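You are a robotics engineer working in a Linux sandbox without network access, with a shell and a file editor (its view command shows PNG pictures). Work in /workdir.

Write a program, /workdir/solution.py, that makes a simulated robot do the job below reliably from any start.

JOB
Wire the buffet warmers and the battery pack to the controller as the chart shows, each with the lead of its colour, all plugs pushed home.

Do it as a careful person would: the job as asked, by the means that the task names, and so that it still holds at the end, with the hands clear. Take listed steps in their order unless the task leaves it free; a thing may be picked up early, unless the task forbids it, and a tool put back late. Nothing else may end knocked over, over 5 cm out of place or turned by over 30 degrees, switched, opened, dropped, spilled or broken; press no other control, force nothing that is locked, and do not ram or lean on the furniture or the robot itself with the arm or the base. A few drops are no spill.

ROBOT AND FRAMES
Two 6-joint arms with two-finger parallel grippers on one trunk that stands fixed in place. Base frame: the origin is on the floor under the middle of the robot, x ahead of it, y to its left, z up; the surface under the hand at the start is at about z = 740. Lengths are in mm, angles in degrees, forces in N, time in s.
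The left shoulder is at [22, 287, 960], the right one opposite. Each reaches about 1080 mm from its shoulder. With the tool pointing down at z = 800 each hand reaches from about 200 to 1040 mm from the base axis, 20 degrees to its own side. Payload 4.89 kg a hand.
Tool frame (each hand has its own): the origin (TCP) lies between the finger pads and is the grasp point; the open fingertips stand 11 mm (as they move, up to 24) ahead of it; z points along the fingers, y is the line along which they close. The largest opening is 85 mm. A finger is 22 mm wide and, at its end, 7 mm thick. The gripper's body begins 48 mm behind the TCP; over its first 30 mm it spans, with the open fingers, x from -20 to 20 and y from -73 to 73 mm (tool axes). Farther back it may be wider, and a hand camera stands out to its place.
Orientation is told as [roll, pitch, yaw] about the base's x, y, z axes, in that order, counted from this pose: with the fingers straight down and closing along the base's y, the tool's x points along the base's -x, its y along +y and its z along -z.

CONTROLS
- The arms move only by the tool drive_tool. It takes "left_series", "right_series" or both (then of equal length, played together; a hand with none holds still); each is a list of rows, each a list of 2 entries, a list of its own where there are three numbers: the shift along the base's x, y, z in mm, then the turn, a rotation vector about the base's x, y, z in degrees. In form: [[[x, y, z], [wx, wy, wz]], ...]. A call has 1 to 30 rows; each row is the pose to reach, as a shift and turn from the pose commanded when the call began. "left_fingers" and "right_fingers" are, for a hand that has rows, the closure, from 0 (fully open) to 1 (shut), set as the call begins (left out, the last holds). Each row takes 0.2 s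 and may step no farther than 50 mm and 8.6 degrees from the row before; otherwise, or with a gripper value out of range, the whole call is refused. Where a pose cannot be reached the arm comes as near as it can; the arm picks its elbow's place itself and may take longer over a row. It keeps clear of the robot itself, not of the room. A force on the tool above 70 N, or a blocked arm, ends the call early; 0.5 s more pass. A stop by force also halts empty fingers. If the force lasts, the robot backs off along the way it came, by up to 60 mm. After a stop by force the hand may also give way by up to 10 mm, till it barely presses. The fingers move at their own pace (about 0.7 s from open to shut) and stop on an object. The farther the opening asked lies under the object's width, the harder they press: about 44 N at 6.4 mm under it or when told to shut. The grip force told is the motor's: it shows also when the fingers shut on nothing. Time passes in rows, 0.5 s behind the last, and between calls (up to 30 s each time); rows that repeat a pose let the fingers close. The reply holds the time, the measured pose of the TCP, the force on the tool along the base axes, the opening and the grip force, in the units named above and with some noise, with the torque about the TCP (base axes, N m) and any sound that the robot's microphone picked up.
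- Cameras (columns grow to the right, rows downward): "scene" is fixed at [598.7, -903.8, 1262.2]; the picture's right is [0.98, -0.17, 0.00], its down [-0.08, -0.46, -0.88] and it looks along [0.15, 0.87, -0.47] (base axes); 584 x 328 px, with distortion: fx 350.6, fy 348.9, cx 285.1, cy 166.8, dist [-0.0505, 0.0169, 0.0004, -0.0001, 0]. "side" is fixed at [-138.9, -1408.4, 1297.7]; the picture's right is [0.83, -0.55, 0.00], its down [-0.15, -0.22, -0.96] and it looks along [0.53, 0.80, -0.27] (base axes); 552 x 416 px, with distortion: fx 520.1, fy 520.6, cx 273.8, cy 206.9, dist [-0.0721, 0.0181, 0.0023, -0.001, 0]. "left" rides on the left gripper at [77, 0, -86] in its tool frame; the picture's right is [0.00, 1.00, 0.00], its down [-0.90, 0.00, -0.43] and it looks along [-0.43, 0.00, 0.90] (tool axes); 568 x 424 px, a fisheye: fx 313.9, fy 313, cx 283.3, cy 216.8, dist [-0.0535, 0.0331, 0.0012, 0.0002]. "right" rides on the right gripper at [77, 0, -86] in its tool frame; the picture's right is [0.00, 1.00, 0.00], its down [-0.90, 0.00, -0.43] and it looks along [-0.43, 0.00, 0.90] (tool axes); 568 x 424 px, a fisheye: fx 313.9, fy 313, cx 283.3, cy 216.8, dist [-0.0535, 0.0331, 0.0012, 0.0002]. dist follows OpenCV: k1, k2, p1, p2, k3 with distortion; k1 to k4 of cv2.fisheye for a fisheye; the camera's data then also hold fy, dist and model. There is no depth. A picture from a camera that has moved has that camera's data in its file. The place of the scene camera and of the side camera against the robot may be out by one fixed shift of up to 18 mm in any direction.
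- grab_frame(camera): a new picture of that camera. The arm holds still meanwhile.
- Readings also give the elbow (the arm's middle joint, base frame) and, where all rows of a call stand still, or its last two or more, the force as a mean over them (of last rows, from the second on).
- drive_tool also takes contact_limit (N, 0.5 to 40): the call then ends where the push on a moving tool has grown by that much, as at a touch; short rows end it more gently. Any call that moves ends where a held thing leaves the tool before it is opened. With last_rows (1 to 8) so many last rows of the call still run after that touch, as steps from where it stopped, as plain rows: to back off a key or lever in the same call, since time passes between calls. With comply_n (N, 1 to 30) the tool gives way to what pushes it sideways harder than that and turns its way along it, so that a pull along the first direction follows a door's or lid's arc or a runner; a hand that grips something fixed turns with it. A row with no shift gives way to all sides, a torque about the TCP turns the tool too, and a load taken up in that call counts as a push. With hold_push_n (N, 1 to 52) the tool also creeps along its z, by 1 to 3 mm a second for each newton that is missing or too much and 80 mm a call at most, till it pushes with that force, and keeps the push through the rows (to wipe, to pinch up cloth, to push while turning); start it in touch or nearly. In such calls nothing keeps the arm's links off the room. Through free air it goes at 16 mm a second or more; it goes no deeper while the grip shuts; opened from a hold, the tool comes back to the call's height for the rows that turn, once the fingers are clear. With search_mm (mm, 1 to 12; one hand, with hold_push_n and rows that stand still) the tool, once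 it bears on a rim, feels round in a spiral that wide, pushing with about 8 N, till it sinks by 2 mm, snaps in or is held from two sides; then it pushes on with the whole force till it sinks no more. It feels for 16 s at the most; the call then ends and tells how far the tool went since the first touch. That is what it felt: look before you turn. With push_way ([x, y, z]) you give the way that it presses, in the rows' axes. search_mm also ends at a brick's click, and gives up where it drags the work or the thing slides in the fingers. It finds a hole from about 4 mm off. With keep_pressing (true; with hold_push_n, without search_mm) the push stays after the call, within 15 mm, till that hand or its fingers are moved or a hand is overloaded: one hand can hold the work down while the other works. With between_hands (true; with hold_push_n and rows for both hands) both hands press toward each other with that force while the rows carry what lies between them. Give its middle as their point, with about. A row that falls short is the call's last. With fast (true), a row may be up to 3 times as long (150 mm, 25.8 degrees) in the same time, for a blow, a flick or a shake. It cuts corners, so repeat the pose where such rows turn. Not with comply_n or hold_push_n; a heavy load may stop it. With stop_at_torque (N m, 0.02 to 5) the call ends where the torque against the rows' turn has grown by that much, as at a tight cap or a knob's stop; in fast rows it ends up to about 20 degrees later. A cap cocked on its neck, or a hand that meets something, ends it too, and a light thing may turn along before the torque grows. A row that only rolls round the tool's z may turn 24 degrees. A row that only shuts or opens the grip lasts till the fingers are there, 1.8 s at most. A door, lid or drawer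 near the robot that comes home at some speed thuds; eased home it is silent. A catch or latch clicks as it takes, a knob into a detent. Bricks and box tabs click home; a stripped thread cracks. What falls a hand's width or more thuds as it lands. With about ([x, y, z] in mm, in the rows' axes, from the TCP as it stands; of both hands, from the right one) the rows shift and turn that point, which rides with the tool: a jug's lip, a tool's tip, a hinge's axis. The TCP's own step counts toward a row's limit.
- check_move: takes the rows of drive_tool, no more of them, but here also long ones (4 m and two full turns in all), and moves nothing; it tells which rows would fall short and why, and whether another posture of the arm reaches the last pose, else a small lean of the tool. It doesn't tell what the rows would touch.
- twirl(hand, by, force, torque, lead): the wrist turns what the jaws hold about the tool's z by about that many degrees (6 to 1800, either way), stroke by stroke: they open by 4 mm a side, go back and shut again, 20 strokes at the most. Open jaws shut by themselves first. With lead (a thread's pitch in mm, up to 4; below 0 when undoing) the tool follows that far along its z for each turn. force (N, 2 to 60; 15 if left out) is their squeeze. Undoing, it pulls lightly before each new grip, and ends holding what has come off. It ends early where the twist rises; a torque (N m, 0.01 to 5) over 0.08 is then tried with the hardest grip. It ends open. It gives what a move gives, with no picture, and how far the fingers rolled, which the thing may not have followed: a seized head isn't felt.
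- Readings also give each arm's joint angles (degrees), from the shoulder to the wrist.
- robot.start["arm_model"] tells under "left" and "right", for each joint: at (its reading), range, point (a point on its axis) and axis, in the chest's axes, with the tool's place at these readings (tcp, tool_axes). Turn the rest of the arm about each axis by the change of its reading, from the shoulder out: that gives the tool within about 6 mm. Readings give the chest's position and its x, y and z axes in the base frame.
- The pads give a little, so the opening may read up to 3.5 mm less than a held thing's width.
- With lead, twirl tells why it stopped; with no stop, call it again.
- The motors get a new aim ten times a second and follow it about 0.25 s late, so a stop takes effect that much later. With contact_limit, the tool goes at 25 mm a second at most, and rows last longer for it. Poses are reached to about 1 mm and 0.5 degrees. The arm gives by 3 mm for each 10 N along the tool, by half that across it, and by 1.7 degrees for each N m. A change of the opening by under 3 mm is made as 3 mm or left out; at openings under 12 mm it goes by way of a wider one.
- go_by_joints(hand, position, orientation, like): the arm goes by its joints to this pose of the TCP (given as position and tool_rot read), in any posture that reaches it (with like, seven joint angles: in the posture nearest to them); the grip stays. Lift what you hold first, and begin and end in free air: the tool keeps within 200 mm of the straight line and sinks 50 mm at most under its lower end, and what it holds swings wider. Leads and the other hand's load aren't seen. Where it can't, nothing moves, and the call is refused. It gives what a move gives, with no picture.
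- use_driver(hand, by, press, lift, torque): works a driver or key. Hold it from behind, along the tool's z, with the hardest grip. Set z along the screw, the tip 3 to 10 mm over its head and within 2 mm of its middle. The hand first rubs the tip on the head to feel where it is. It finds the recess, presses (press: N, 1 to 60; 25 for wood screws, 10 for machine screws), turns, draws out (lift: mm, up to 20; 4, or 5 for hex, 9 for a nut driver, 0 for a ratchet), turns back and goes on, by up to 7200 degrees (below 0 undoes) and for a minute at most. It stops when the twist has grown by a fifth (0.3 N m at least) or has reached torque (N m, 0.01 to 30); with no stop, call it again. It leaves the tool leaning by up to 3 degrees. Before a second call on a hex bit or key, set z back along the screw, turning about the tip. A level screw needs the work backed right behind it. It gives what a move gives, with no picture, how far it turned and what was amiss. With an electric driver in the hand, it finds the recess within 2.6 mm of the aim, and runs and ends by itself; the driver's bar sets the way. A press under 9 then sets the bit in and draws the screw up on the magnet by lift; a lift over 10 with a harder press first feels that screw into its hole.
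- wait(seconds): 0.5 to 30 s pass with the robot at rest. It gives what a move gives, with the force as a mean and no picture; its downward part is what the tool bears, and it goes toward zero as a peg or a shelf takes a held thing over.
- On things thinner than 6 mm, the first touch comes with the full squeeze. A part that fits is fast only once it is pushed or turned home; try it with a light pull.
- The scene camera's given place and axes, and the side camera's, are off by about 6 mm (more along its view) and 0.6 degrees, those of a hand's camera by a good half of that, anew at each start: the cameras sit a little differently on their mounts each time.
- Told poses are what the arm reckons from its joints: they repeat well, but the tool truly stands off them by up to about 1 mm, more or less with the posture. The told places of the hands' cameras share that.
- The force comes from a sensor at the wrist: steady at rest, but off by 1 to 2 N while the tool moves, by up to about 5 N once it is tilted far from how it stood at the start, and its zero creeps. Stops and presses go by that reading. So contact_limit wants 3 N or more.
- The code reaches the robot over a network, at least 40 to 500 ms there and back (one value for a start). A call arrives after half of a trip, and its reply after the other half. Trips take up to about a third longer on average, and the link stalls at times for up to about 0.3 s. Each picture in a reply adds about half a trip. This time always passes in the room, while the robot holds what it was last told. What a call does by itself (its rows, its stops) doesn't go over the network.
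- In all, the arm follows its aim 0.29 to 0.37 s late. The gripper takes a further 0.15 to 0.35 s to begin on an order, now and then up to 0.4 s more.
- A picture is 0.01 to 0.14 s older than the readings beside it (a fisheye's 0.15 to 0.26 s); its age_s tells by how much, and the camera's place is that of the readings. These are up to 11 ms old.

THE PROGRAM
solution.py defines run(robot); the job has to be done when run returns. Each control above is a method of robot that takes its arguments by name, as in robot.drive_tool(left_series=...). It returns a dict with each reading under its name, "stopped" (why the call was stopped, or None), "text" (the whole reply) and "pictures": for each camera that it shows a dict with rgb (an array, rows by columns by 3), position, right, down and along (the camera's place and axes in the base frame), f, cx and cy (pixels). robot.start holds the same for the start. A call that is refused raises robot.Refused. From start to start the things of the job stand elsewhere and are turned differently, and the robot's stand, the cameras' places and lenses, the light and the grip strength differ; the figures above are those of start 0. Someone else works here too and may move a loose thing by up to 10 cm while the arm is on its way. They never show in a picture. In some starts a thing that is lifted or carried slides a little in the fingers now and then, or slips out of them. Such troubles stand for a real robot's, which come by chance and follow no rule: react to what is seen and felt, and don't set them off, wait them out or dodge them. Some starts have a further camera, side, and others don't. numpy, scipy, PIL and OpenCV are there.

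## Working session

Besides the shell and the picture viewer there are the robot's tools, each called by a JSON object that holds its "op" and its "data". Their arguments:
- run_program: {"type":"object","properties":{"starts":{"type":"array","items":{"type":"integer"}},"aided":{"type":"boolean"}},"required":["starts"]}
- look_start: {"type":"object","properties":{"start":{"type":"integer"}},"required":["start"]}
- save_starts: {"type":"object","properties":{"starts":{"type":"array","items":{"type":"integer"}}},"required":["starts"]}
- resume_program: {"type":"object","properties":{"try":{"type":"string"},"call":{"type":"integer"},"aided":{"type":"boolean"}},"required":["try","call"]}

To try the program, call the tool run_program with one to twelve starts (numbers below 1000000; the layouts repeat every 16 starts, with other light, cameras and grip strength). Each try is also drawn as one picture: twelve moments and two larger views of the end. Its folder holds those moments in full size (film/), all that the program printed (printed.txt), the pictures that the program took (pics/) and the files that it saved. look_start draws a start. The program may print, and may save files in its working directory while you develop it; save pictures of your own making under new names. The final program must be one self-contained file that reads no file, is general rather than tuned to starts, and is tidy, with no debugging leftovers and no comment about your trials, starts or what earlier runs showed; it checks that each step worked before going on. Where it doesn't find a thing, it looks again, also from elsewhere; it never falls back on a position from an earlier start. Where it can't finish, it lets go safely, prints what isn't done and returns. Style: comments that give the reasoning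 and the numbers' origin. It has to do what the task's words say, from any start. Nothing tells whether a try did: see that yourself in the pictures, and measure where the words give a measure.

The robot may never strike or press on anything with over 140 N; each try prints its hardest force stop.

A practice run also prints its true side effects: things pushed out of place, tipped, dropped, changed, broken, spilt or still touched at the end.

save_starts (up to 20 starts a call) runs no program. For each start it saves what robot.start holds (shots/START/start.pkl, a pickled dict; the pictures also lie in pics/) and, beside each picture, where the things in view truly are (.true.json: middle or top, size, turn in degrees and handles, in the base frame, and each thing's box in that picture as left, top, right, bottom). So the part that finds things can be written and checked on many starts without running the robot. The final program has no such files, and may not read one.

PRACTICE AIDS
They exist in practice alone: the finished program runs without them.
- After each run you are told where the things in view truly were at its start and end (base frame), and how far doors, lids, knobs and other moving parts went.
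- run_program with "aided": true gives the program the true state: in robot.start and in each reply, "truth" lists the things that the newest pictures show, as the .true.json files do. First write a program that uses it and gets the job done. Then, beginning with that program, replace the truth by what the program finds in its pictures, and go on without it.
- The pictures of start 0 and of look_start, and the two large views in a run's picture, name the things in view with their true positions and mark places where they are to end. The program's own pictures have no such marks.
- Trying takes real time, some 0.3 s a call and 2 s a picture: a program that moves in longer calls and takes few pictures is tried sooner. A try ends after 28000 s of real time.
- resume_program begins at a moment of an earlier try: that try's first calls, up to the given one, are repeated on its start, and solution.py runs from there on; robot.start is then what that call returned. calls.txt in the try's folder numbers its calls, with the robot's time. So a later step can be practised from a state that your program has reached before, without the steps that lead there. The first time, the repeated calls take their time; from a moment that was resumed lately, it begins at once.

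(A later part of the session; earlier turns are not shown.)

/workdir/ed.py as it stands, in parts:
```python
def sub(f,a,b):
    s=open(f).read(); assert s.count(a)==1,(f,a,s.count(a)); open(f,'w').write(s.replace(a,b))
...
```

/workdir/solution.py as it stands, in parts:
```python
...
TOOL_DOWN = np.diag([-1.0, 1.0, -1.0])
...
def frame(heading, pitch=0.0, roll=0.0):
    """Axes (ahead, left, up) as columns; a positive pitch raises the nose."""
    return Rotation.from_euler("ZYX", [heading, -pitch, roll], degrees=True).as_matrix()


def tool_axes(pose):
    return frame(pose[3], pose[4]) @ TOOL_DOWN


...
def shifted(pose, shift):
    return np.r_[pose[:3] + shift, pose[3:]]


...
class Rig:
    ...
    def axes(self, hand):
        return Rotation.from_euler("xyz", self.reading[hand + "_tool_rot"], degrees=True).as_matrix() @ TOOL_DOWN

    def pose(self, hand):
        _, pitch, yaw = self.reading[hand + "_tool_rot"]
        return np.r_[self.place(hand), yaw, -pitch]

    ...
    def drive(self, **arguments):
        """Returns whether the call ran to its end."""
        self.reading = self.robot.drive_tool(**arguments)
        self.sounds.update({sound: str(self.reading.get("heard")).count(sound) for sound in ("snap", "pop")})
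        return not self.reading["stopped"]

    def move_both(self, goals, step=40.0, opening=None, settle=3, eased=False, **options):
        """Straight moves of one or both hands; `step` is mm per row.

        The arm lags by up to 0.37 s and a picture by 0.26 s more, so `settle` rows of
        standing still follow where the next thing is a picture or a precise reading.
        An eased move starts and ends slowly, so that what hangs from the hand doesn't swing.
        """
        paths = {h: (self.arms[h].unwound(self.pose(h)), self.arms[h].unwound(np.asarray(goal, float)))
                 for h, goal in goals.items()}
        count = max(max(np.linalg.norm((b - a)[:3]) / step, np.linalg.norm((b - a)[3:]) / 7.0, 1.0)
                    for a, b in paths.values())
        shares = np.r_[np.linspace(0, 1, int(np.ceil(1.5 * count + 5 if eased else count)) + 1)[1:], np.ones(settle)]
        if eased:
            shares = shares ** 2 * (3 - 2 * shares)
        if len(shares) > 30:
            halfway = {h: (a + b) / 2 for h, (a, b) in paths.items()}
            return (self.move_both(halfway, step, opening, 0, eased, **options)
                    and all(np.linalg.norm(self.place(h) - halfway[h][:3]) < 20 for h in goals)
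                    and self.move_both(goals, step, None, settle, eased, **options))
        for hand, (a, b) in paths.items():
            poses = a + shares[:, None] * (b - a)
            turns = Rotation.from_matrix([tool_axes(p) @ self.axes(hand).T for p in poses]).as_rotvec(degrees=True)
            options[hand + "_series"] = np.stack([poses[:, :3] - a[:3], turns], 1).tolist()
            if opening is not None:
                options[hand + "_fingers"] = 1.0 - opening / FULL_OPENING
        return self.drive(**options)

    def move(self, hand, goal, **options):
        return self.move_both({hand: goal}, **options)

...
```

```bash
cd /workdir && sed -n '331,$p' p/80_wiring.py; cat p/dev_footer.py; cat e/head.py; cat e/3.py; cat ed.py
```

```text
    # ------------------------------------------------------------ the whole

    def unheard(self):
        """How many of the plugs that are in have not been heard to snap, or have popped since."""
        return sum(socket.filled for socket in self.sockets) - self.rig.sounds["snap"] + self.rig.sounds["pop"]

    def inspect(self):
        """A socket that shows its hole has lost its plug. One that is only loose must be found by pressing."""
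        middle = (self.boxes[0].front[1] + self.boxes[-1].front[1]) / 2
        views = self.look_with_both([(90, y, 190, 0, 32) for y in (140, 290, 440)], (self.edge, middle, self.table))
        for ring, _ in empty_sockets(views["left"] + views["right"], self.table):
            min(self.sockets, key=lambda s: np.linalg.norm(s.point() - ring)).filled = False
            note('EMPTY', ring)
        for socket in self.sockets:
            if socket.filled and self.unheard() > 0:
                self.press_again(socket)

    def next_lead(self):
        """One that is half done; else one that no other lies on, and of those the nearest to the table's edge."""
        todo = [c for c in COLOURS if self.sockets_of(c, False) and self.setbacks[c] < SETBACKS_ALLOWED]
        return min(todo, default=None, key=lambda c: (
            self.setbacks[c] // 3, len(self.sockets_of(c, False)), sum(self.whole.lies_on(d, c) > 1.5 for d in todo),
            min((place[0] for place in self.places.get(c, [])), default=np.inf)))

    def work(self):
        self.take_stock()
        for _ in range(3):
            while colour := self.next_lead():
                try:
                    self.advance(colour)
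                except (Setback, self.rig.robot.Refused, ValueError, LookupError) as setback:
                    print(f"{colour} lead: {setback}")
                    note('SETBACK', colour, setback if isinstance(setback, Setback) else _tb.format_exc())
                    self.setbacks[colour] += 1
                if not self.sockets_of(colour, False) and self.next_lead():
                    self.look_over_table()
            self.inspect()
            if not self.next_lead():
                return


def run(robot):
    job = Wiring(robot)
    try:
        job.work()
    except Setback as setback:
        print(f"Not done, nothing is wired: {setback}.")
    for hand in HANDS:
        job.park(hand)
    note('END', dict(job.rig.sounds), [str(s) for s in job.sockets if not s.filled])
    for socket in job.sockets:
        if not socket.filled:
            print(f"Not done: the {socket}.")
    if job.unheard() > 0:
        print(f"Not sure: {job.unheard()} of the plugs were not heard to snap home.")


# ======== development only ========
import pickle as _pickle, time as _time, traceback as _tb
class _Spy:
    def __init__(s, robot):
        s._r=robot; s.start=robot.start; s.Refused=robot.Refused; s.calls=[('start',{},s._strip(robot.start))]; s.npic=0
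        s.f=open('log.txt','w')
    def _strip(s,L):
        L=dict(L); L['pictures']={c:{k:v for k,v in p.items() if k!='rgb'} for c,p in (L.get('pictures') or {}).items()}; return L
    def note(s,*a):
        print(f'[c{len(s.calls)-1} p{s.npic}]',*[np.round(x,1).tolist() if isinstance(x,(np.ndarray,np.floating,float)) else x for x in a],file=s.f,flush=True)
    def __getattr__(s,name):
        def call(**kw):
            try: L=getattr(s._r,name)(**kw)
            except s.Refused as e:
                s.note('REFUSED',name,e); raise
            s.calls.append((name,kw,s._strip(L)))
            if name=='grab_frame': s.npic+=1
            elif name=='drive_tool':
                for h in ('left','right'):
                    if h+'_series' in kw:
                        s.note('  .',h[0],L[h+'_position'],L[h+'_tool_rot'][1:],'F',L[h+'_contact_force'],'w',L[h+'_gripper_width'],'t',L['t'],
                          *[l[:110] for l in L['text'].split('\n') if not l.startswith(('left_','right_','t:','chest','left joints','right joints'))])
            return L
        return call
_run=run
def run(robot):
    global note
    spy=_Spy(robot); note=spy.note; t0=_time.time()
    try: _run(spy)
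    except Exception:
        spy.note('CRASH',_tb.format_exc()); raise
    finally:
        spy.note('real',_time.time()-t0,'cpu',_time.process_time())
        _pickle.dump(spy.calls,open('calls.pkl','wb'))
import pickle as _pk
def resumed(robot, run):
    st=_pk.load(open(f'/workdir/runs/{run}/calls.pkl','rb'))[0][2]
    for k in st:
        if k not in robot.start: robot.start[k]=st[k]
import re as _re
def resume_job(robot, run, filled=()):
    resumed(robot,run); T=open(f'/workdir/runs/{run}/log.txt').read()
    J=Wiring(robot); J.rig.mounts={h:np.array(eval(m)) for h,m in _re.findall(r'mount (\w+) (\[.*?\])',T)}
    line=[l for l in T.splitlines() if '] boxes' in l][-1]
    J.boxes=B=[Box(*eval(b)) for b in _re.findall(r"\('.*?\)",line)]
    J.table=float(np.median([b.front[2] for b in B]))-SOCKET_HEIGHT; J.edge=max(b.front[0] for b in B)-TABLE_DEPTH
    for b in B: b.front[2]=J.table+SOCKET_HEIGHT
    for port, (colour, k) in enumerate((("blue", 1), ("red", 0), ("yellow", 4), ("green", 3), ("white", 5))):
        J.sockets += [Socket(colour, B[2], (2 - port) * PORT_PITCH), Socket(colour, B[k])]
    for k in filled: J.sockets[k].filled=True
    return J
def run(robot):
    J=resume_job(robot,'015_start0'); rig=J.rig; h='right'; p0=rig.pose(h); X=way(0); S=J.sockets[2]; J.least_width=11
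    carried=np.array([-0.3,0,20.3]); c0=p0[:3]+tool_axes(p0)@carried
    def true(): return min([t for t in rig.reading.get('truth',[]) if t['name']=='red plug'],key=lambda t:np.linalg.norm(np.array(t['centre'])-rig.place(h)),default={})
    def out():
        rig.grip(h,22); t=true(); rig.move(h,pose_for(np.r_[t['centre'][0]+0.5,t['centre'][1],782],S.box.heading,p0[4],carried),settle=1); rig.grip(h,0)
        rig.nudge(h,-40*X,rows=1); note(' out',true(),dict(rig.sounds))
    rig.look(h)
    ab=(rig.axes(h)@carried).tolist()
    rig.drive(right_series=[[[0,0.6,0],[-45*k/8,0,0]] for k in (1,2,3,4,5,6,7,8,8,8)],about=ab); note('rolled',true())
    J.push(h,X,26,20); note('ROLL',true(),dict(rig.sounds)); rig.nudge(h,-40*X,rows=1)
    rig.drive(right_series=[[[0,0,0],[45*k/8,0,0]] for k in (1,2,3,4,5,6,7,8,8,8)],about=(rig.axes(h)@carried).tolist())
    for dz,dp in ((0,7),(0,-7),(3.5,-4),(-3,10),(6,0),(0,-14)):
        S.filled=False; note('TRIAL',dz,dp,rig.reading['t'])
        ok=J.plug_in(Grip(0,h,p0,26,15,Plug('red',c0+UP*dz,p0[3],dp),0),S); note(' done',ok,true(),rig.reading['t'])
        if ok: out()
def sub(f,a,b):
    s=open(f).read(); assert s.count(a)==1,(f,a,s.count(a)); open(f,'w').write(s.replace(a,b))
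def between(f,a,z,b):
    s=open(f).read(); i=s.index(a); j=s.index(z,i) if z else len(s); open(f,'w').write(s[:i]+b+s[j:])
B,C,S,L,H,G,J,W=['/workdir/p/'+n+'.py' for n in '10_base 20_colour 30_sockets 40_leads 50_chart 60_grasp 70_job 80_wiring'.split()]
```

```bash
cd /workdir && grep -n -e rolled -e ROLL -e PUSH -e '  \.' runs/020*/log.txt | cut -c1-260 | head -20; cat p/60_grasp.py
```

```text
1:[c2 p1]   . r [862.9, 31.6, 799.6] [-12.5, 6.0] F [0.1, -0.1, -0.7] w 14.0 t 123.1 right hand out of reach, approached as far as the arm can: row 5 (row 5: joint 3 at its end (1 is at the shoul
2:[c2 p1] rolled {'name': 'red plug', 'centre': [869.0, 24.0, 782.0], 'size': [14.0, 14.0, 50.0], 'yaw': -89.0, 'tilt': 90, 'foot_top_z': [773.0, 791.0]}
3:[c3 p1]   . r [865.1, 30.8, 800.0] [-12.7, 6.0] F [-0.4, -0.5, -0.4] w 14.0 t 124.5 right hand out of reach, approached as far as the arm can: row 3 (row 3: joint 3 at its end (1 is at the shoul
4:[c3 p1] PUSH False [-0.4, -0.5, -0.4]
5:[c4 p1]   . r [864.9, 30.8, 799.9] [-12.6, 6.0] F [-0.2, -0.5, -0.3] w 14.0 t 125.8
6:[c4 p1] ROLL {'name': 'red plug', 'centre': [871.0, 23.0, 782.0], 'size': [14.0, 14.0, 50.0], 'yaw': -89.0, 'tilt': 90, 'foot_top_z': [773.0, 791.0]} {'snap': 0, 'pop': 0}
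7:[c5 p1]   . r [825.0, 30.6, 799.8] [-12.6, 6.0] F [0.3, -0.2, -0.7] w 14.0 t 127.3
8:[c6 p1]   . r [825.0, 15.6, 800.5] [-13.1, -4.9] F [0.7, -0.2, -0.5] w 14.0 t 130.1


# ---------------------------------------------------------------- choosing a grip

# `lean` is the hand's tilt once the held thing lies level. From 10 degrees on the links
# clear the top edge of a box; a greater lean reaches farther but lowers the camera.
PLUGGING_LEANS = (15.0, 10.0, 20.0, 26.0)
# `run` is the length of cable between the jaws and the plug, 0 where they hold its body.
# A plug held by its cable is told as it will lie once the cable is drawn straight.
Grip = namedtuple("Grip", "cost hand pose opening lean plug run")


def hand_shape(opening):
    """Points on the outside of the fingers, their links, the palm and the camera (tool frame)."""
    gap = opening / 2
    profile = np.array([(FINGER_HALF_WIDTH, gap + FINGER_THICKNESS, FINGER_TIP), (FINGER_HALF_WIDTH, gap + 15, 0),
                        (19, gap + 33, -26), (20, 66, -66), (38, 66, -80)])
    profile = np.linspace(profile[:-1], profile[1:], 4).reshape(-1, 1, 3)
    camera = CAMERA_PLACE + corners((-30, -10, 10, 25), (-22, 0, 22), (18,))
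    return np.vstack([(profile * corners((-1, 0, 1), (-1, -0.5, 0, 0.5, 1), (1,))).reshape(-1, 3), camera])


def grip_pose(point, heading, tilt, floor):
    """The fingers' middle line runs through the point, their lowest corner is at `floor`."""
    lean = np.radians(tilt)
    beyond = (point[2] - floor - FINGER_HALF_WIDTH * abs(np.sin(lean))) / np.cos(lean)
    return pose_for(point, heading, tilt, (0.0, 0.0, FINGER_TIP - beyond))


def fouling(pose, opening, clutter):
    """How deep (mm) other leads reach under or between the fingers on their way down; negative if clear."""
    local = (clutter[:, :3] - pose[:3]) @ tool_axes(pose)
    depths = clutter[:, 3] + np.min([FINGER_HALF_WIDTH - abs(local[:, 0]),
                                     opening / 2 + FINGER_THICKNESS - abs(local[:, 1]), FINGER_TIP - local[:, 2]], 0)
    return np.sort(np.r_[depths, -5.0, -5.0])[-2]       # a single point may be a stray


def clutter_round(survey, piece, behind, ahead, radius):
    """The leads near a piece of lead, without that piece."""
    clutter = survey.clutter()
    clutter = clutter[(piece.distance(clutter[:, :3], behind, ahead) > radius) & (piece.distance(clutter[:, :3]) < 70)]
    return np.c_[clutter[:, :3], np.maximum(clutter[:, 3], CABLE_RADIUS)]


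def plug_grips(survey, plug):
    """Ways to take a plug by its body. The costs rank them: 0 is the plain grip, 10 a doubtful one."""
    clutter = clutter_round(survey, plug, SLEEVE_END + 8, PIN_TIP, 8.5)
    # A plug that isn't flat shifts as it is gripped, and a cable across its tail comes up with it.
    tail = plug.local(clutter[:, :3])
    tail = tail[(abs(tail[:, 1]) < 12) & (tail[:, 0] < 0) & (tail[:, 2] > 0), 0]
    awkward = abs(plug.pitch) / 15 + abs(plug.roll) / 45 + (tail.max(initial=-60.0) + 60) / 15
    facings = [(0, lean, rank * 0.3) for rank, lean in enumerate(PLUGGING_LEANS)]
    facings += [(turn, lean, 0.5 + abs(lean) / 30) for turn in (0, 180) for lean in (0.0, -14.0, 14.0, -28.0, 32.0)]
    alongs = ((-1.0, 0.0), (-6.0, 1.0), (2.0, 1.0), (-11.0, 4.0))
    jaws = ((26.0, 0.0, 0.0), (20.0, 0.0, 1.0), (22.0, 4.5, 2.5))      # the last stays above a cable beside the plug
    for (turn, lean, a), (along, b), (opening, rise, c) in itertools.product(facings, alongs, jaws):
        point, tilt = plug.at((along, 0, 0)), lean + (-plug.pitch if turn else plug.pitch)
        if abs(tilt) < 40:
            pose = grip_pose(point, plug.heading + turn, tilt, max(survey.table + 1.8, point[2] - 8.0) + rise)
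            cost = awkward + a + b + c + 1.5 * max(fouling(pose, opening, clutter) + 1.0, 0.0)
            yield Grip(cost, None, pose, opening, lean, plug, 0.0)


def cable_grips(survey, colour, end):
    """Ways to take the cable, the nearer along it to the point `end` the better."""
    cloud, runs = survey.cloud(colour), survey.runs(colour, end)
    for k in np.unique(cloud[:, :3] // 12, axis=0, return_index=True)[1]:
        near = cloud[np.linalg.norm(cloud[:, :3] - cloud[k, :3], axis=1) < 16]
        if not 20 < runs[k] < 220 or len(near) < 7 or near[:, 3].max() > 4.5:
            continue
        middle = near[:, :3].mean(0)
        along = np.linalg.svd(near[:, :3] - middle)[2][0]
        along *= np.sign(along @ (end - middle))
        piece = Plug(colour, middle, heading_of(along), np.degrees(np.arcsin(along[2])))
        clutter = clutter_round(survey, piece, 40.0, 40.0, 7.0)
        for turn, tilt in itertools.product((0, 180), (0.0, -15.0, 15.0)):
            pose = grip_pose(middle, piece.heading + turn, tilt, max(survey.table + 0.8, middle[2] - 11.0))
            cost = 3 + runs[k] / 40 + abs(tilt) / 8 + abs(piece.pitch) / 20 + 1.5 * max(fouling(pose, 18.0, clutter) + 1.0, 0.0)
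            yield Grip(cost, None, pose, 18.0, tilt, Plug(colour, middle + runs[k] * way(piece.heading), piece.heading), runs[k])
```

```bash
cd /workdir && cat p/20_colour.py p/30_sockets.py
```

```text
# ---------------------------------------------------------------- colours

COLOURS = ("red", "yellow", "green", "blue", "white")
NOTHING = -1                # the label of a pixel that shows no lead


def swell(mask, pixels):
    return cv2.dilate(np.uint8(mask), np.ones((2 * pixels + 1,) * 2, np.uint8)) > 0


def holding(weak, strong):
    """The patches of `weak` that hold a few pixels of `strong`."""
    patches, count = ndimage.label(weak, np.ones((3, 3)))
    return (np.bincount(patches[weak & strong], minlength=count + 1) >= 4)[patches]


def colour_labels(rgb, plug_pixels):
    """For each pixel the index of the lead colour that it shows.

    In the table's browns, as in any grey, green is 0.37 of red plus 0.63 of blue, but
    for the camera's cast. As a share of the brightness, red leads lie 0.25 under that,
    yellow ones 0.25 and green ones 0.5 over it; half of this falls on their edges.
    White is told from a gleam on the wood by being no wider than a plug.
    """
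    smooth = cv2.GaussianBlur(rgb.astype(np.float32), (0, 0), 0.6)
    r, g, b = cv2.split(smooth)
    bright = smooth.max(2) + 6.0
    vivid = 1.0 - smooth.min(2) / (bright - 5.0)
    excess = (g - 0.37 * r - 0.63 * b) / bright
    excess -= np.median(excess[r >= np.median(r)])
    around = cv2.morphologyEx(b, cv2.MORPH_OPEN, np.ones((int(1.6 * plug_pixels) | 1,) * 2, np.uint8))
    blue = holding((b - r) / bright > 0.10, (b - r) / bright > 0.30) & (b > g)
    green = holding((g > r) & (g > b) & (excess > 0.17), (excess > 0.28) & (g > 1.2 * r))
    red = holding((excess < -0.13) & (r > 1.3 * b) & (bright > 35), (excess < -0.19) & (bright > 55))
    # A blurred edge between green and brown looks yellow, between blue and brown grey.
    yellow = (excess > 0.10) & (r > 0.93 * g) & (bright > 40) & ~swell(green, 2)
    yellow = holding(yellow, (excess > 0.15) & (vivid > 0.6))
    white = (vivid < 0.40) & (b > 1.45 * around + 14) & ~swell(blue, 1)
    white = holding(white & ~(yellow | red | green), (vivid < 0.33) & (b > 1.7 * around + 20))
    return np.select([red, yellow, green, blue, white], range(5), NOTHING).astype(np.int8)


# ---------------------------------------------------------------- sockets and boxes
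# Sizes of the appliances in mm, measured in rectified pictures of them.

SOCKET_HEIGHT = 42.0
RING_RADIUS, HOLE_RADIUS = 9.0, 3.0
PORT_PITCH = 45.0
BOX_DEPTH = 120.0
BOX_FRONT = {"controller": (240.0, 88.0), "warmer": (115.0, 82.0), "battery": (72.0, 102.0)}


class Box:
    """An appliance: `front` is its middle socket, `heading` the way that plugs go in."""

    def __init__(self, kind, front, heading):
        self.kind, self.front, self.heading = kind, np.array(front, float), heading

    def socket(self, offset=0.0):
        return self.front + offset * way(self.heading + 90)

    def limits(self, margin=0.0):
        width, height = BOX_FRONT[self.kind]
        return np.array([(-margin, BOX_DEPTH + margin), (-width / 2 - margin, width / 2 + margin),
                         (-SOCKET_HEIGHT, height - SOCKET_HEIGHT + margin)])

    def block(self, margin=0.0):
        return corners(*self.limits(margin)) @ frame(self.heading).T + self.front

    def distance(self, points):
        local, (low, high) = (points - self.front) @ frame(self.heading), self.limits().T
        return np.linalg.norm(local - np.clip(local, low, high), axis=-1)

    def hides(self, eye, points):
        start, span = (eye - self.front) @ frame(self.heading), (points - eye) @ frame(self.heading)
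        crossings = (self.limits(1.0) - start[:, None]) / (span[..., None] + 1e-9)
        return np.maximum(crossings.min(-1).max(-1), 0) < np.minimum(crossings.max(-1).min(-1), 1)


def face_grid(centre, heading, across, upward):
    """Points of a box's front round `centre`: columns to the right, rows as given."""
    a, u = np.meshgrid(across, upward)
    return np.asarray(centre)[..., None, None, :] + a[..., None] * way(heading - 90) + u[..., None] * UP


def grey(view):
    return cv2.cvtColor(view.rgb, cv2.COLOR_RGB2GRAY).astype(np.float32)


def rings_in(view, level, near=None, within=np.inf, heading=0.0):
    """Empty sockets in one picture, best first, as (likeness, pixel, on a light box).

    Each dark dot is put at the sockets' height and its surroundings are read in rings
    on an upright face: a socket is a dark hole in an even, light ring, with a darker
    front (controller, battery) or a yet lighter one (warmer) round that.
    """
    image = grey(view)
    log = np.log(image + 20)
    dots = np.max([cv2.GaussianBlur(log, (0, 0), 2 * s) - cv2.GaussianBlur(log, (0, 0), s) for s in (1.3, 2.2, 3.6)], 0)
    rows, columns = np.nonzero((dots == cv2.dilate(dots, np.ones((7, 7)))) & (dots > 0.07) & ~view.hand_mask())
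    pixels = np.c_[columns, rows].astype(float)
    points = view.on_level(pixels, level)
    kept = view.scale(points) > 0.6
    if near is not None:
        kept &= np.linalg.norm(points - near, axis=1) < within
    steps = np.arange(-12.0, 12.1, 0.5)
    across, upward = np.meshgrid(steps, steps)
    radius = np.hypot(across, upward)
    found = []
    for point in points[kept]:
        for _ in range(4):      # centre on the hole
            patch = view.sample(image, face_grid(point, heading, steps, steps))
            ring = patch[(radius > 5.2) & (radius < 7.2)]
            hole = patch[radius < 1.6].mean()
            weight = np.clip((hole + np.percentile(ring, 20)) / 2 - patch, 0, None) * (radius < 4.5) + 1e-9
            point = face_grid(point, heading, np.average(across, weights=weight), np.average(upward, weights=weight))[0, 0]
        front = np.median(patch[(radius > 10.8) & (radius < 12)])
        low, middle = np.percentile(ring, (3, 50))
        if middle - hole < 25 or low - hole < 0.3 * (middle - hole):
            continue
        model = np.select([radius < HOLE_RADIUS, radius < RING_RADIUS], [hole, middle], front).astype(np.float32)
        model = cv2.GaussianBlur(model, (0, 0), 2.0 / view.scale(point))
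        likeness = np.corrcoef(model[radius < 12], patch[radius < 12])[0, 1]
        inner = np.corrcoef(model[radius < 8], patch[radius < 8])[0, 1]
        if (likeness + inner) / 2 > 0.55 and all(np.linalg.norm(view.project(point) - f[1]) > 3 for f in found):
            found.append(((likeness + inner) / 2, view.project(point), front > 0.8 * middle))
    return sorted(found, key=lambda f: -f[0])


def meet(views, pixels):
    """The point where the rays of these pixels cross, strays left out; None if they don't."""
    lines = [(view.place, view.rays(pixel)) for view, pixel in zip(views, pixels)]
    while len(lines) > 1:
        across = [np.eye(3) - np.outer(ray, ray) for _, ray in lines]
        point = np.linalg.lstsq(sum(across), sum(a @ eye for a, (eye, _) in zip(across, lines)), rcond=None)[0]
        misses = [np.linalg.norm(a @ (point - eye)) for a, (eye, _) in zip(across, lines)]
        if max(misses) < 2.5:
            return point
        del lines[np.argmax(misses)]
    return None


def face_heading(views, box):
    """The heading at which the print and the edges of the box's front run level."""
    width, height = BOX_FRONT[box.kind]
    across, upward = np.arange(6 - width / 2, width / 2 - 6), np.arange(-SOCKET_HEIGHT - 3, height - SOCKET_HEIGHT - 4, 0.5)
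    headings = np.arange(-40.0, 40.1, 1.0)
    scores = np.zeros(len(headings))
    for view in views:
        image = cv2.GaussianBlur(np.log(grey(view) + 20), (0, 0), 0.7)
        image[swell(view.hand_mask(), 3)] = np.nan
        for k, heading in enumerate(headings):
            patch = view.sample(image, face_grid(box.front, heading, across, upward), np.nan)
            rise = np.tanh(np.nan_to_num(patch[2:] - patch[:-2]) / 0.15)
            scores[k] += (rise.mean(1) ** 2).sum()
    k = int(np.clip(np.argmax(scores), 1, len(scores) - 2))
    before, best, after = scores[k - 1:k + 2]
    return headings[k] + np.clip((before - after) / (2 * (before - 2 * best + after) - 1e-12), -1, 1)


def empty_sockets(views, table):
    """The rings that show in at least two of the pictures, as (point, on a light box)."""
    level = table + SOCKET_HEIGHT
    sightings = [(view, pixel, light, view.on_level(pixel, level))
                 for view in views for likeness, pixel, light in rings_in(view, level) if likeness > 0.7]
    sockets = []
    while sightings:
        groups = [[s for s in sightings if np.linalg.norm(s[3] - seed[3]) < 14] for seed in sightings]
        group = max(groups, key=len)
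        sightings = [s for s in sightings if all(s is not member for member in group)]
        if len({id(s[0]) for s in group}) > 1:
            point = meet([s[0] for s in group], [s[1] for s in group])
            if point is not None and abs(point[2] - level) < 8:
                sockets.append((point, np.mean([s[2] for s in group]) >= 0.5))
    return sockets


def find_boxes(views, table):
    """The appliances from left to right, found by their sockets while all are empty."""
    sockets = empty_sockets(views, table)
    dark = sorted((p for p, light in sockets if not light), key=lambda p: p[1])
    boxes = [Box("warmer", p, 0.0) for p, light in sockets if light]
    boxes += [Box("battery", p, 0.0) for p in dark if sum(np.linalg.norm(p - q) < 1.3 * PORT_PITCH for q in dark) == 1]
    for box in boxes:
        box.heading = face_heading([v for v in views if v.scale(box.front) > 0.7], box)
    for k in range(len(dark) - 4):
        row = np.array(dark[k:k + 5])
        if np.all(abs(np.linalg.norm(np.diff(row, axis=0), axis=1) - PORT_PITCH) < 5):
            boxes.append(Box("controller", row.mean(0), heading_of(row[4] - row[0]) - 90))
    return sorted(boxes, key=lambda b: -b.front[1])
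```

```bash
cd /workdir && cat p/40_leads.py p/50_chart.py
```

```text
# ---------------------------------------------------------------- leads and plugs
# A plug is a square body with a pin ahead and a sleeve behind, where the cable leaves.
# Sizes in mm from the middle of the body, measured in close pictures and by the jaws.

PLUG_HALF_LENGTH, PLUG_HALF_WIDTH = 15.0, 7.0
PIN_TIP, SLEEVE_END = 26.0, 27.0
CABLE_RADIUS = 2.5
LEAD_LENGTHS = {"red": 510.0, "yellow": 580.0, "green": 400.0, "blue": 500.0, "white": 590.0}   # plug to plug
EDGE_RADIUS = 3.0
SLEEVE = np.array([(-16.0, 4.6), (-19.0, 4.1), (-22.0, 3.6), (-25.0, 3.0)])      # rows of x and radius
PIN = np.array([(17.0, 2.75), (20.0, 2.75), (24.0, 2.75)])
PLUG_CORE = corners((-1, 1), (-1, 1), (-1, 1)) * (np.array([PLUG_HALF_LENGTH, PLUG_HALF_WIDTH, PLUG_HALF_WIDTH]) - EDGE_RADIUS)


class Plug:
    def __init__(self, colour, centre, heading, pitch=0.0, roll=0.0):
        self.colour, self.centre = colour, np.array(centre, float)
        self.heading, self.pitch, self.roll = wrapped(heading), pitch, roll

    def at(self, points):
        """From the plug's own frame (x toward the pin) to the base frame."""
        return np.asarray(points, float) @ frame(self.heading, self.pitch, self.roll).T + self.centre

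    def local(self, points):
        return (points - self.centre) @ frame(self.heading, self.pitch)

    def distance(self, points, behind=PLUG_HALF_LENGTH, ahead=PLUG_HALF_LENGTH):
        """From the plug's axis."""
        local = self.local(points)
        return np.linalg.norm(local - np.clip(local, (-behind, 0, 0), (ahead, 0, 0)), axis=-1)


class Sight:
    """A picture sorted by the leads' colours."""

    def __init__(self, view, boxes, table):
        self.view, self.boxes, self.maps = view, boxes, {}
        self.plug_pixels = 20.0 * view.focal[0] / max(view.place[2] - table, 120.0)
        self.labels = colour_labels(view.rgb, self.plug_pixels)
        self.gleam = (view.rgb[..., 0] > 240) & (view.rgb[..., 2] > 130)
        self.hand = swell(view.hand_mask(), 2)
        self.labels[self.hand] = NOTHING
        # White can't be told from the white warmers or the white print on the other boxes.
        self.on_boxes = view.outline([box.block(2.5) for box in boxes])
        self.labels[self.on_boxes & (self.labels == COLOURS.index("white"))] = NOTHING

    def unseen(self, colour):
        return self.hand | self.on_boxes if colour == "white" else self.hand

    def others(self, colour):
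        """The other leads. Small patches are left out: they are pins and gleams."""
        if ("others", colour) not in self.maps:
            patches, _ = ndimage.label(~np.isin(self.labels, (NOTHING, COLOURS.index(colour))), np.ones((3, 3)))
            self.maps["others", colour] = (patches > 0) & (np.bincount(patches.ravel()) > 0.25 * self.plug_pixels ** 2)[patches]
        return self.maps["others", colour]

    def inset(self, colour):
        """How many pixels inside a patch of that colour each pixel lies; negative outside."""
        if colour not in self.maps:
            own = self.labels == COLOURS.index(colour)
            # A crossing cable or a gleam must not cut a plug in two.
            bridged = cv2.morphologyEx(np.uint8(own), cv2.MORPH_CLOSE, cv2.getStructuringElement(cv2.MORPH_ELLIPSE, (15, 15)))
            own |= (bridged > 0) & swell(self.others(colour), 2)
            own |= swell(own, 3) & self.gleam & (colour != "white")
            gaps, _ = ndimage.label(~own)
            own |= (np.bincount(gaps.ravel()) < 60)[gaps]
            inside, outside = (cv2.distanceTransform(np.uint8(m), cv2.DIST_L2, cv2.DIST_MASK_PRECISE) for m in (own, ~own))
            self.maps[colour] = cv2.GaussianBlur(np.where(own, inside - 0.5, 0.5 - outside), (0, 0), 0.6)
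        return self.maps[colour]

    def thickness(self, colour, points):
        """The inset in mm at these points; NaN where this picture can't tell."""
        pixels = self.view.project(points)
        scale = self.view.scale(points)
        inset = read_pixels(self.inset(colour), pixels, np.nan) / scale
        inset[scale < 0.62] = np.nan        # a cable under 3 pixels wide loses its colour
        inset[read_pixels(self.unseen(colour).view(np.uint8), pixels) > 0] = np.nan
        doubtful = (read_pixels(self.on_boxes.view(np.uint8), pixels) > 0) & (inset < 0)
        covered = np.any([box.hides(self.view.place, points[doubtful]) for box in self.boxes], 0)
        inset[doubtful] = np.where(covered, np.nan, inset[doubtful])
        return inset

    def outline(self, plug):
        """Points of the body and the sleeve (in the plug's frame) that should lie on the colour's edge."""
        view, eye = self.view, (self.view.place - plug.centre) @ frame(plug.heading, plug.pitch, plug.roll)
        core = PLUG_CORE[cv2.convexHull(np.float32(view.project(plug.at(PLUG_CORE))), returnPoints=False)[:, 0]]
        sides = np.roll(core, -1, 0) - core
        outward = unit(np.cross(sides, eye - core))
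        outward *= np.sign((outward * core).sum(1))[:, None]
        body = [core + EDGE_RADIUS * unit(outward * share + np.roll(outward, 1, 0) * (1 - share)) for share in (0, 0.5, 1)]
        body = np.vstack(body + [core + EDGE_RADIUS * outward + share * sides for share in (0.2, 0.4, 0.6, 0.8)])
        pixels = view.project(plug.at(body))
        ends = np.vstack([SLEEVE, PIN])
        apart = np.linalg.norm(pixels[:, None] - view.project(plug.at(ends[:, :1] * (1, 0, 0))), axis=2)
        body = body[np.all(apart > (ends[:, 1] + 1.2) * view.scale(plug.centre), 1)]
        sleeve = np.vstack([SLEEVE[1:, :1] * (1, 0, 0) + side * SLEEVE[1:, 1:] * unit(np.cross(eye, (1, 0, 0))) for side in (1, -1)])
        hull = cv2.convexHull(np.float32(pixels))
        sleeve = sleeve[[cv2.pointPolygonTest(hull, tuple(p), True) < -2 for p in view.project(plug.at(sleeve))]]
        points = np.vstack([body, sleeve])
        return points[view.sample(swell(self.unseen(plug.colour), 1).view(np.uint8), plug.at(points), 1.0) == 0]

    def misses(self, plug, outline, widening):
        """By how many mm the colour reaches beyond the outline."""
        return (self.view.sample(self.inset(plug.colour), plug.at(outline)) - widening) / self.view.scale(plug.centre)


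def links(cloud, within):
    """Graph of the distances between neighbouring points."""
    tree = cKDTree(cloud[:, :3])
    return tree.sparse_distance_matrix(tree, within, output_type="coo_matrix")


def tempered(misses, gate):
    """Misses far beyond the gate count for little more than those at it (Cauchy's loss)."""
    return np.sign(misses) * gate * np.sqrt(np.log1p((misses / gate) ** 2))


def descend(faults, state, steps, rounds=4):
    """Damped Gauss-Newton, with differences wide enough to span a picture's grain."""
    now = faults(state)
    for _ in range(rounds):
        slopes = np.array([faults(state + step) - faults(state - step) for step in np.diag(steps)]).T / 2
        change = -np.linalg.solve(slopes.T @ slopes + 0.01 * np.eye(len(state)), slopes.T @ now) * steps
        trials = [(trial, faults(trial)) for trial in (state + change, state + change / 3)]
        state, now = min([(state, now)] + trials, key=lambda trial: trial[1] @ trial[1])
    return state, now


class Survey:
    """What several pictures, taken while nothing moved, tell about the leads.

    A point lies in a lead if it falls on that colour in each picture that shows it.
    The least of its insets is the radius of the ball that fits there: 2.5 mm in a
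    cable, 7 mm in a plug.
    """

    def __init__(self, sights, table):
        self.sights, self.table = sights, table
        self.clouds, self.found = {}, {}

    def thickness(self, colour, points):
        insets = np.sort([sight.thickness(colour, points) for sight in self.sights], 0)
        seen = np.isfinite(insets).sum(0)
        # One picture in five may be wrong. Two agree by chance too often to be believed in mid-air.
        least = np.take_along_axis(insets, (seen // 5)[None], 0)[0]
        return np.where(seen >= np.where(points[..., 2] < self.table + 16, 2, 3), least, np.nan)

    def cloud(self, colour):
        """Points along the middle of that lead, as rows of x, y, z and radius."""
        if colour not in self.clouds:
            heights, found = np.arange(CABLE_RADIUS, 125.0, 2.0), [np.zeros((0, 4))]
            for sight in self.sights:
                inset = sight.inset(colour)
                ridge = np.argwhere((inset > 0) & (inset > cv2.dilate(inset, np.ones((3, 3))) - 0.3))[:, ::-1]
                ridge = ridge[np.unique(ridge // 4, axis=0, return_index=True)[1]].astype(float)
                if len(ridge):
                    points = sight.view.on_level(ridge[:, None], self.table + heights[:, None])
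                    radii = np.nan_to_num(self.thickness(colour, points), nan=-9.0)
                    best = np.arange(len(ridge)), np.argmax(radii - 0.6 * np.tanh(heights / 30), 1)   # in doubt, low
                    found.append(np.c_[points[best], radii[best]][radii[best] > 0.3])
            found = np.vstack(found)
            found = found[np.argsort(-found[:, 3])]
            found = found[found[:, 0] < max(box.front[0] for box in self.sights[0].boxes) + BOX_DEPTH - 15]
            found = found[np.sort(np.unique(found[:, :3] // 3, axis=0, return_index=True)[1])]
            pieces = connected_components(links(found, 8.0))[1]
            crumbs = (np.bincount(pieces)[pieces] < 12) & (found[:, 3] < 5.0)       # pins and tinted shadows
            self.clouds[colour] = found[~crumbs]
        return self.clouds[colour]

    def plugs(self, colour):
        if colour not in self.found:
            cloud, fits = self.cloud(colour), []
            seeds = cloud[cloud[:, 3] > 5.0, :3]
            for _ in range(6):
                if not len(seeds):
                    break
                plug, agreement = self.fit(self.guess(colour, seeds[0]))
                if agreement > 0.6 and all(other.distance(plug.centre) > 10 for _, other in fits):
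                    fits.append((agreement, plug))
                    seeds = seeds[np.r_[True, plug.distance(seeds[1:], SLEEVE_END) > 9]]
                seeds = seeds[np.linalg.norm(seeds - seeds[0], axis=1) > 10]
            for agreement, plug in fits: plug.agreement = agreement  # note
            self.found[colour] = [plug for _, plug in sorted(fits, key=lambda f: -f[0])[:2]]
        return self.found[colour]

    def clutter(self):
        return np.vstack([self.cloud(colour) for colour in COLOURS])

    def runs(self, colour, start):
        """For each point of the cloud its distance along the lead from `start`; infinite past a gap."""
        cloud = self.cloud(colour)
        return dijkstra(links(cloud, 24.0), indices=np.argmin(np.linalg.norm(cloud[:, :3] - start, axis=1)))

    def lies_on(self, upper, lower):
        """By how many mm the one lead's underside is the higher round the places where the two cross."""
        clouds = self.cloud(upper), self.cloud(lower)
        crossings = clouds[0][np.any(np.linalg.norm(clouds[0][:, None, :2] - clouds[1][:, :2], axis=2) < 10, 1), :2]
        if not len(crossings):
            return 0.0
        near = [cloud[cKDTree(crossings).query(cloud[:, :2])[0] < 22] for cloud in clouds]
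        return float(np.subtract(*[np.median(points[:, 2] - np.maximum(points[:, 3] - 1, CABLE_RADIUS)) for points in near]))

    def guess(self, colour, seed):
        """The best of many poses round the seed: probes in the plug want colour, those round it none."""
        inner = np.array([(x, 0, 0, r) for x, r in ((12, 3), (9, 5.5), (5, 6), (0, 6), (-5, 6), (-9, 6), (-13, 4),
                                                    (-19, 2.5), (-23, 2), (-27, 1), (-31, 0.5), (-35, 0))])
        outer = np.array([(x, side * y, 0, r) for side in (1, -1)
                          for x, y, r in ((30, 0, -2), (19, 7, -1), (11, 11, -1), (0, 11, -1), (-11, 11, -1), (-21, 8, -1))])
        low = seed - 54.0
        field = self.thickness(colour, low + 3.0 * np.moveaxis(np.indices((37, 37, 37)), 0, -1))
        centres = seed + corners(np.arange(-12, 13, 2), np.arange(-12, 13, 2), (-4, -2, 0, 2, 4))
        centres = np.vstack([seed, centres[self.thickness(colour, centres) > 5.0]])
        turns = corners(np.arange(0, 360, 12), (0, -20, 20, -45, -70))
        probes = np.array([np.vstack([inner, outer])[:, :3] @ frame(*turn).T for turn in turns])
        cells = (centres[:, None, None] + probes - low) / 3.0
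        radii = ndimage.map_coordinates(field, np.moveaxis(cells, -1, 0), order=1, cval=np.nan)
        faults = np.concatenate([inner[:, 3] - radii[..., :len(inner)], radii[..., len(inner):] - outer[:, 3]], -1)
        sunk = self.table + PLUG_HALF_WIDTH + 12 * abs(np.sin(np.radians(turns[:, 1]))) - centres[:, 2:]
        cost = np.nan_to_num(np.clip(faults, 0, 3), nan=1.0).sum(-1) + abs(turns[:, 1]) / 20 + np.clip(sunk - 1, 0, None)
        centre, turn = np.unravel_index(np.argmin(cost), cost.shape)
        return Plug(colour, centres[centre], *turns[turn])

    def fit(self, plug):
        """Lay the plug's outline on the colour's edge. Returns the plug and the share that agrees."""
        state = np.r_[plug.centre, plug.heading, plug.pitch, plug.roll, 0.0]
        nearest_first = sorted(self.sights, key=lambda sight: -sight.view.scale(plug.centre))
        for gate in (4.0, 2.0, 1.0, 0.7):
            outlines = ((sight, sight.outline(plug)) for sight in nearest_first)
            outlines = list(itertools.islice(((sight, points) for sight, points in outlines if len(points) > 10), 5))
            if len(outlines) < 2:
                return plug, 0.0

            def faults(values):
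                *centre, heading, pitch, roll, widening = values
                trial = Plug(plug.colour, centre, heading, pitch, roll)
                misses = np.concatenate([sight.misses(trial, points, widening) for sight, points in outlines])
                # Plugs never lie in the table and mostly flat on it; blur widens them by under a pixel.
                gap = trial.at(PLUG_CORE)[:, 2].min() - EDGE_RADIUS - self.table
                return np.r_[tempered(misses, gate), 3 * min(gap + 1, 0), tempered(gap, 1.0) / 2, pitch / 6, roll / 20, widening]

            state, left = descend(faults, state, (0.3, 0.3, 0.3, 1.0, 1.0, 2.0, 0.3))
            plug = Plug(plug.colour, state[:3], *state[3:6])
        self.last = left[:-5], state[6]  # note
        return plug, np.mean(abs(left[:-5]) < tempered(1.0, gate)) * (abs(state[6]) < 2.5)


# ---------------------------------------------------------------- the chart
# The board leans back by 30 degrees behind the controller. From each of the five ports,
# drawn on a dark bar, a line in a lead's colour runs down to one of five labels.
# Sizes in mm from the middle of the board, measured in a rectified picture of it.

CHART_HEIGHT = 195.0        # of its middle over the table
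PAPER = (200.0, 124.0)      # half of the width and height that nothing hides
BAR_HALF_WIDTH, BAR_HEIGHTS = 159.0, (39.0, 104.0)
LINE_TOPS = [(63.0 * k, 28.0) for k in range(-2, 3)]
LINE_ENDS = [(82.0 * k, -48.0) for k in range(-2, 3)]
LABEL_HEIGHT = -93.0
NAME_HEIGHT = 22.0          # of a box's name over its socket
# Each ink's share of the paper's red, green and blue, in the order of COLOURS.
INKS = np.array([(1.0, 0.45, 0.4), (1.0, 0.95, 0.55), (0.5, 0.85, 0.45), (0.45, 0.6, 0.9), (1.0, 1.0, 1.0)])


def board_grid(middle, heading, across, upward):
    a, u = np.meshgrid(across, upward)
    return middle + a[..., None] * way(heading - 90) + u[..., None] * frame(heading, 60.0)[:, 0]


def find_board(view, controller, table):
    """The board's middle and heading at which the picture is most like a dark bar on paper."""
    image = cv2.GaussianBlur(np.log(grey(view) + 20), (0, 0), 1.0)
    middle, heading = np.r_[controller.front[:2] + (265.0, 0.0), table + CHART_HEIGHT], 0.0
    for cell, slack, depths, turns in ((4.0, (200, 4), range(-110, 111, 10), range(-20, 21, 4)),
                                       (2.0, (16, 4), range(-12, 13, 4), range(-6, 7, 2))):
        across, upward = (np.arange(-half, half + 1, cell) for half in PAPER)
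        model = 1 - np.float32(np.outer((upward > BAR_HEIGHTS[0]) & (upward < BAR_HEIGHTS[1]), abs(across) < BAR_HALF_WIDTH))
        across, upward = (np.arange(-half, half + 1, cell) for half in np.add(PAPER, slack))
        trials = []
        for depth, turn in itertools.product(depths, turns):
            centre = middle + depth * way(heading)
            likeness = cv2.matchTemplate(view.sample(image, board_grid(centre, heading + turn, across, upward), 3.0),
                                         model, cv2.TM_CCOEFF_NORMED)
            _, best, _, corner = cv2.minMaxLoc(likeness)
            trials.append((board_grid(centre, heading + turn, *(cell * np.array(corner) - slack))[0, 0], heading + turn, best))
        middle, heading, _ = max(trials, key=lambda trial: trial[2])
    return middle, heading


def best_pairing(scores):
    """For each row its column, no column twice, and the lead over the next best pairing."""
    ranked = sorted((scores[range(len(scores)), order].sum(), order) for order in itertools.permutations(range(len(scores))))
    return ranked[-1][1], ranked[-1][0] - ranked[-2][0]


def ink_likeness(view, middle, heading, spots):
    """How like each ink (rows) the line at each spot of the board (columns) is."""
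    tints = []
    for across, upward in spots:
        strip = board_grid(middle, heading, across + np.arange(-18.0, 19.0), upward + np.arange(-5.0, 6.0))
        profile = np.log([view.sample(channel, strip).mean(0) + 10 for channel in cv2.split(view.rgb)]).T
        profile -= profile.mean(1, keepdims=True)       # a shadow changes the brightness, hardly the tint
        profile = ndimage.uniform_filter1d(profile - np.median(profile, 0), 3, axis=0)[12:-12]
        tints.append(max(profile, key=np.linalg.norm))
    return unit(np.log(INKS) - np.log(INKS).mean(1, keepdims=True)) @ np.array(tints).T


def print_on(patch):
    """Dark strokes in a patch of 2 cells per mm, without its shading."""
    return np.log((cv2.morphologyEx(patch, cv2.MORPH_CLOSE, np.ones((17, 17), np.uint8)) + 20) / (patch + 20))


def name_on(box, views):
    """The print over the box's socket, from the picture that shows it best."""
    half = min(BOX_FRONT[box.kind][0] / 2 - 3, 44.0)
    grid = face_grid(box.front, box.heading, np.arange(-half, half, 0.5), NAME_HEIGHT + np.arange(-10.0, 10.0, 0.5))
    view = max(views, key=lambda v: v.scale(box.front) * (unit(box.front - v.place) @ way(box.heading))
               * (1 - v.sample(np.uint8(v.hand_mask()), grid[::8, ::8], 1).max()))
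    patch = view.sample(grey(view), grid)
    return cv2.copyMakeBorder(print_on(patch if box.kind == "warmer" else 255 - patch), 8, 8, 40, 40, cv2.BORDER_CONSTANT)


def name_likeness(view, middle, heading, names):
    """How like each label (rows) each box's name (columns) is. The type is the same, its size is not."""
    likeness = np.zeros((len(LINE_ENDS), len(names)))
    for row, (across, _) in enumerate(LINE_ENDS):
        grid = board_grid(middle, heading, across + np.arange(-42.0, 42.0, 0.5), LABEL_HEIGHT + np.arange(-18.0, 18.0, 0.5))
        label = print_on(view.sample(grey(view), grid))
        for (column, name), size in itertools.product(enumerate(names), np.geomspace(0.75, 1.45, 24)):
            word = cv2.GaussianBlur(cv2.resize(name, None, fx=size, fy=size), (0, 0), 1.5)
            word = cv2.getRectSubPix(word, (140, 42), (word.shape[1] / 2, word.shape[0] / 2))
            likeness[row, column] = max(likeness[row, column], cv2.matchTemplate(label, word, cv2.TM_CCOEFF_NORMED).max())
    return likeness


def read_chart(chart_views, controller, names, table):
    """For each colour its port, counted from the left, and its box's place in `names`; None while in doubt."""
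    tops, ends, labels = np.zeros((3, 5, 5))
    for view in chart_views:
        middle, heading = find_board(view, controller, table)
        likeness = name_likeness(view, middle, heading, names)
        note('board', middle, heading, likeness.max(1) * 100)
        if likeness.max(1).mean() > 0.65:       # else the board was not where it seemed
            tops += ink_likeness(view, middle, heading, LINE_TOPS)
            ends += ink_likeness(view, middle, heading, LINE_ENDS)
            labels += likeness
    (port_of, label_of, box_of), leads = zip(*map(best_pairing, (tops, ends, labels)))
    note('chart', port_of, label_of, box_of, np.array(leads) * 100)
    if min(leads) > 0.06:
        return {colour: (port_of[k], box_of[label_of[k]]) for k, colour in enumerate(COLOURS)}
    return None
```

```bash
cd /workdir && python - <<'E'
from ed import *
sub(B,'''        count = max(max(np.linalg.norm((b - a)[:3]) / step, np.linalg.norm((b - a)[3:]) / 7.0, 1.0)
                    for a, b in paths.values())
''','''        rolls = {h: self.reading[h + "_tool_rot"][0] for h in goals}     # a stopped move may leave one
        count = max(max(np.linalg.norm((b - a)[:3]) / step, (np.linalg.norm((b - a)[3:]) + abs(rolls[h])) / 7.0, 1.0)
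                    for h, (a, b) in paths.items())
''')
sub(B,'''            turns = Rotation.from_matrix([tool_axes(p) @ self.axes(hand).T for p in poses]).as_rotvec(degrees=True)
''','''            axes = np.array([frame(*pose[3:], (1 - share) * rolls[hand]) for pose, share in zip(poses, shares)]) @ TOOL_DOWN
            turns = Rotation.from_matrix(axes @ self.axes(hand).T).as_rotvec(degrees=True)
''')
sub('e/3.py','[-45*k/8,0,0]] for k in (1,2,3,4,5,6,7,8,8,8)],about=ab)','[+45*k/8,0,0]] for k in (1,2,3,4,5,6,7,8,8,8)],about=ab)')
sub('e/3.py','''    rig.drive(right_series=[[[0,0,0],[45*k/8,0,0]] for k in (1,2,3,4,5,6,7,8,8,8)],about=(rig.axes(h)@carried).tolist())
''','''    rig.move(h,shifted(p0,-30*X))
''')
E
cat p/[0-9]*.py e/head.py e/3.py p/dev_footer.py > solution.py; python -c "import solution"
```

```text
(no output)
```

{"op": "resume_program", "data": {"try": "015_start0", "call": 49, "aided": true}}

```text
start 0: the program ran to its end; ended at 441 s after 145 calls; force stops 0; side effects: wm red lead b is still touched; picture: runs/021_start0/film.png
truly, at the start (base frame, mm): red lead middle [657.0, -436.0, 743.0]; red plug middle [672.0, -291.0, 747.0], turned 22.0 degrees; red plug middle [712.0, -301.0, 747.0], turned 62.0 degrees; blue lead middle [687.0, 319.0, 743.0]; blue plug middle [707.0, 175.0, 747.0], turned 93.0 degrees; blue plug middle [747.0, 187.0, 747.0], turned 97.0 degrees; yellow lead middle [814.0, 118.0, 743.0]; yellow plug middle [805.0, -49.0, 747.0], turned 82.0 degrees; yellow plug middle [847.0, -46.0, 747.0], turned 122.0 degrees; green lead middle [735.0, -79.0, 743.0]; green plug middle [700.0, 31.0, 747.0], turned 132.0 degrees; green plug middle [741.0, 41.0, 747.0], turned 104.0 degrees;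 white lead middle [770.0, -287.0, 743.0]; white plug middle [772.0, -118.0, 747.0], turned -128.0 degrees; white plug middle [809.0, -138.0, 747.0], turned 40.0 degrees; battery pack middle [897.0, -487.0, 791.0], turned -79.0 degrees
truly, at the end (base frame, mm): red lead middle [722.0, 98.0, 772.0]; red plug middle [705.0, 301.0, 749.0], turned -1.0 degrees; red plug middle [845.0, 26.0, 782.0], turned -167.0 degrees; blue lead middle [687.0, 319.0, 743.0]; blue plug middle [707.0, 175.0, 747.0], turned -148.0 degrees; blue plug middle [747.0, 187.0, 747.0], turned 109.0 degrees; yellow lead middle [814.0, 118.0, 743.0]; yellow plug middle [805.0, -49.0, 747.0], turned 82.0 degrees; yellow plug middle [847.0, -46.0, 747.0], turned 122.0 degrees; green lead middle [735.0, -79.0, 743.0]; green plug middle [700.0, 31.0, 747.0], turned -35.0 degrees; green plug middle [741.0, 41.0, 747.0], turned 25.0 degrees; white lead middle [771.0, -287.0, 743.0]; white plug middle [772.0, -118.0, 747.0], turned -138.0 degrees; white plug middle [809.0, -138.0, 747.0], turned 40.0 degrees; warmer controller middle [960.0, -15.0, 784.0], turned -90.0 degrees
```

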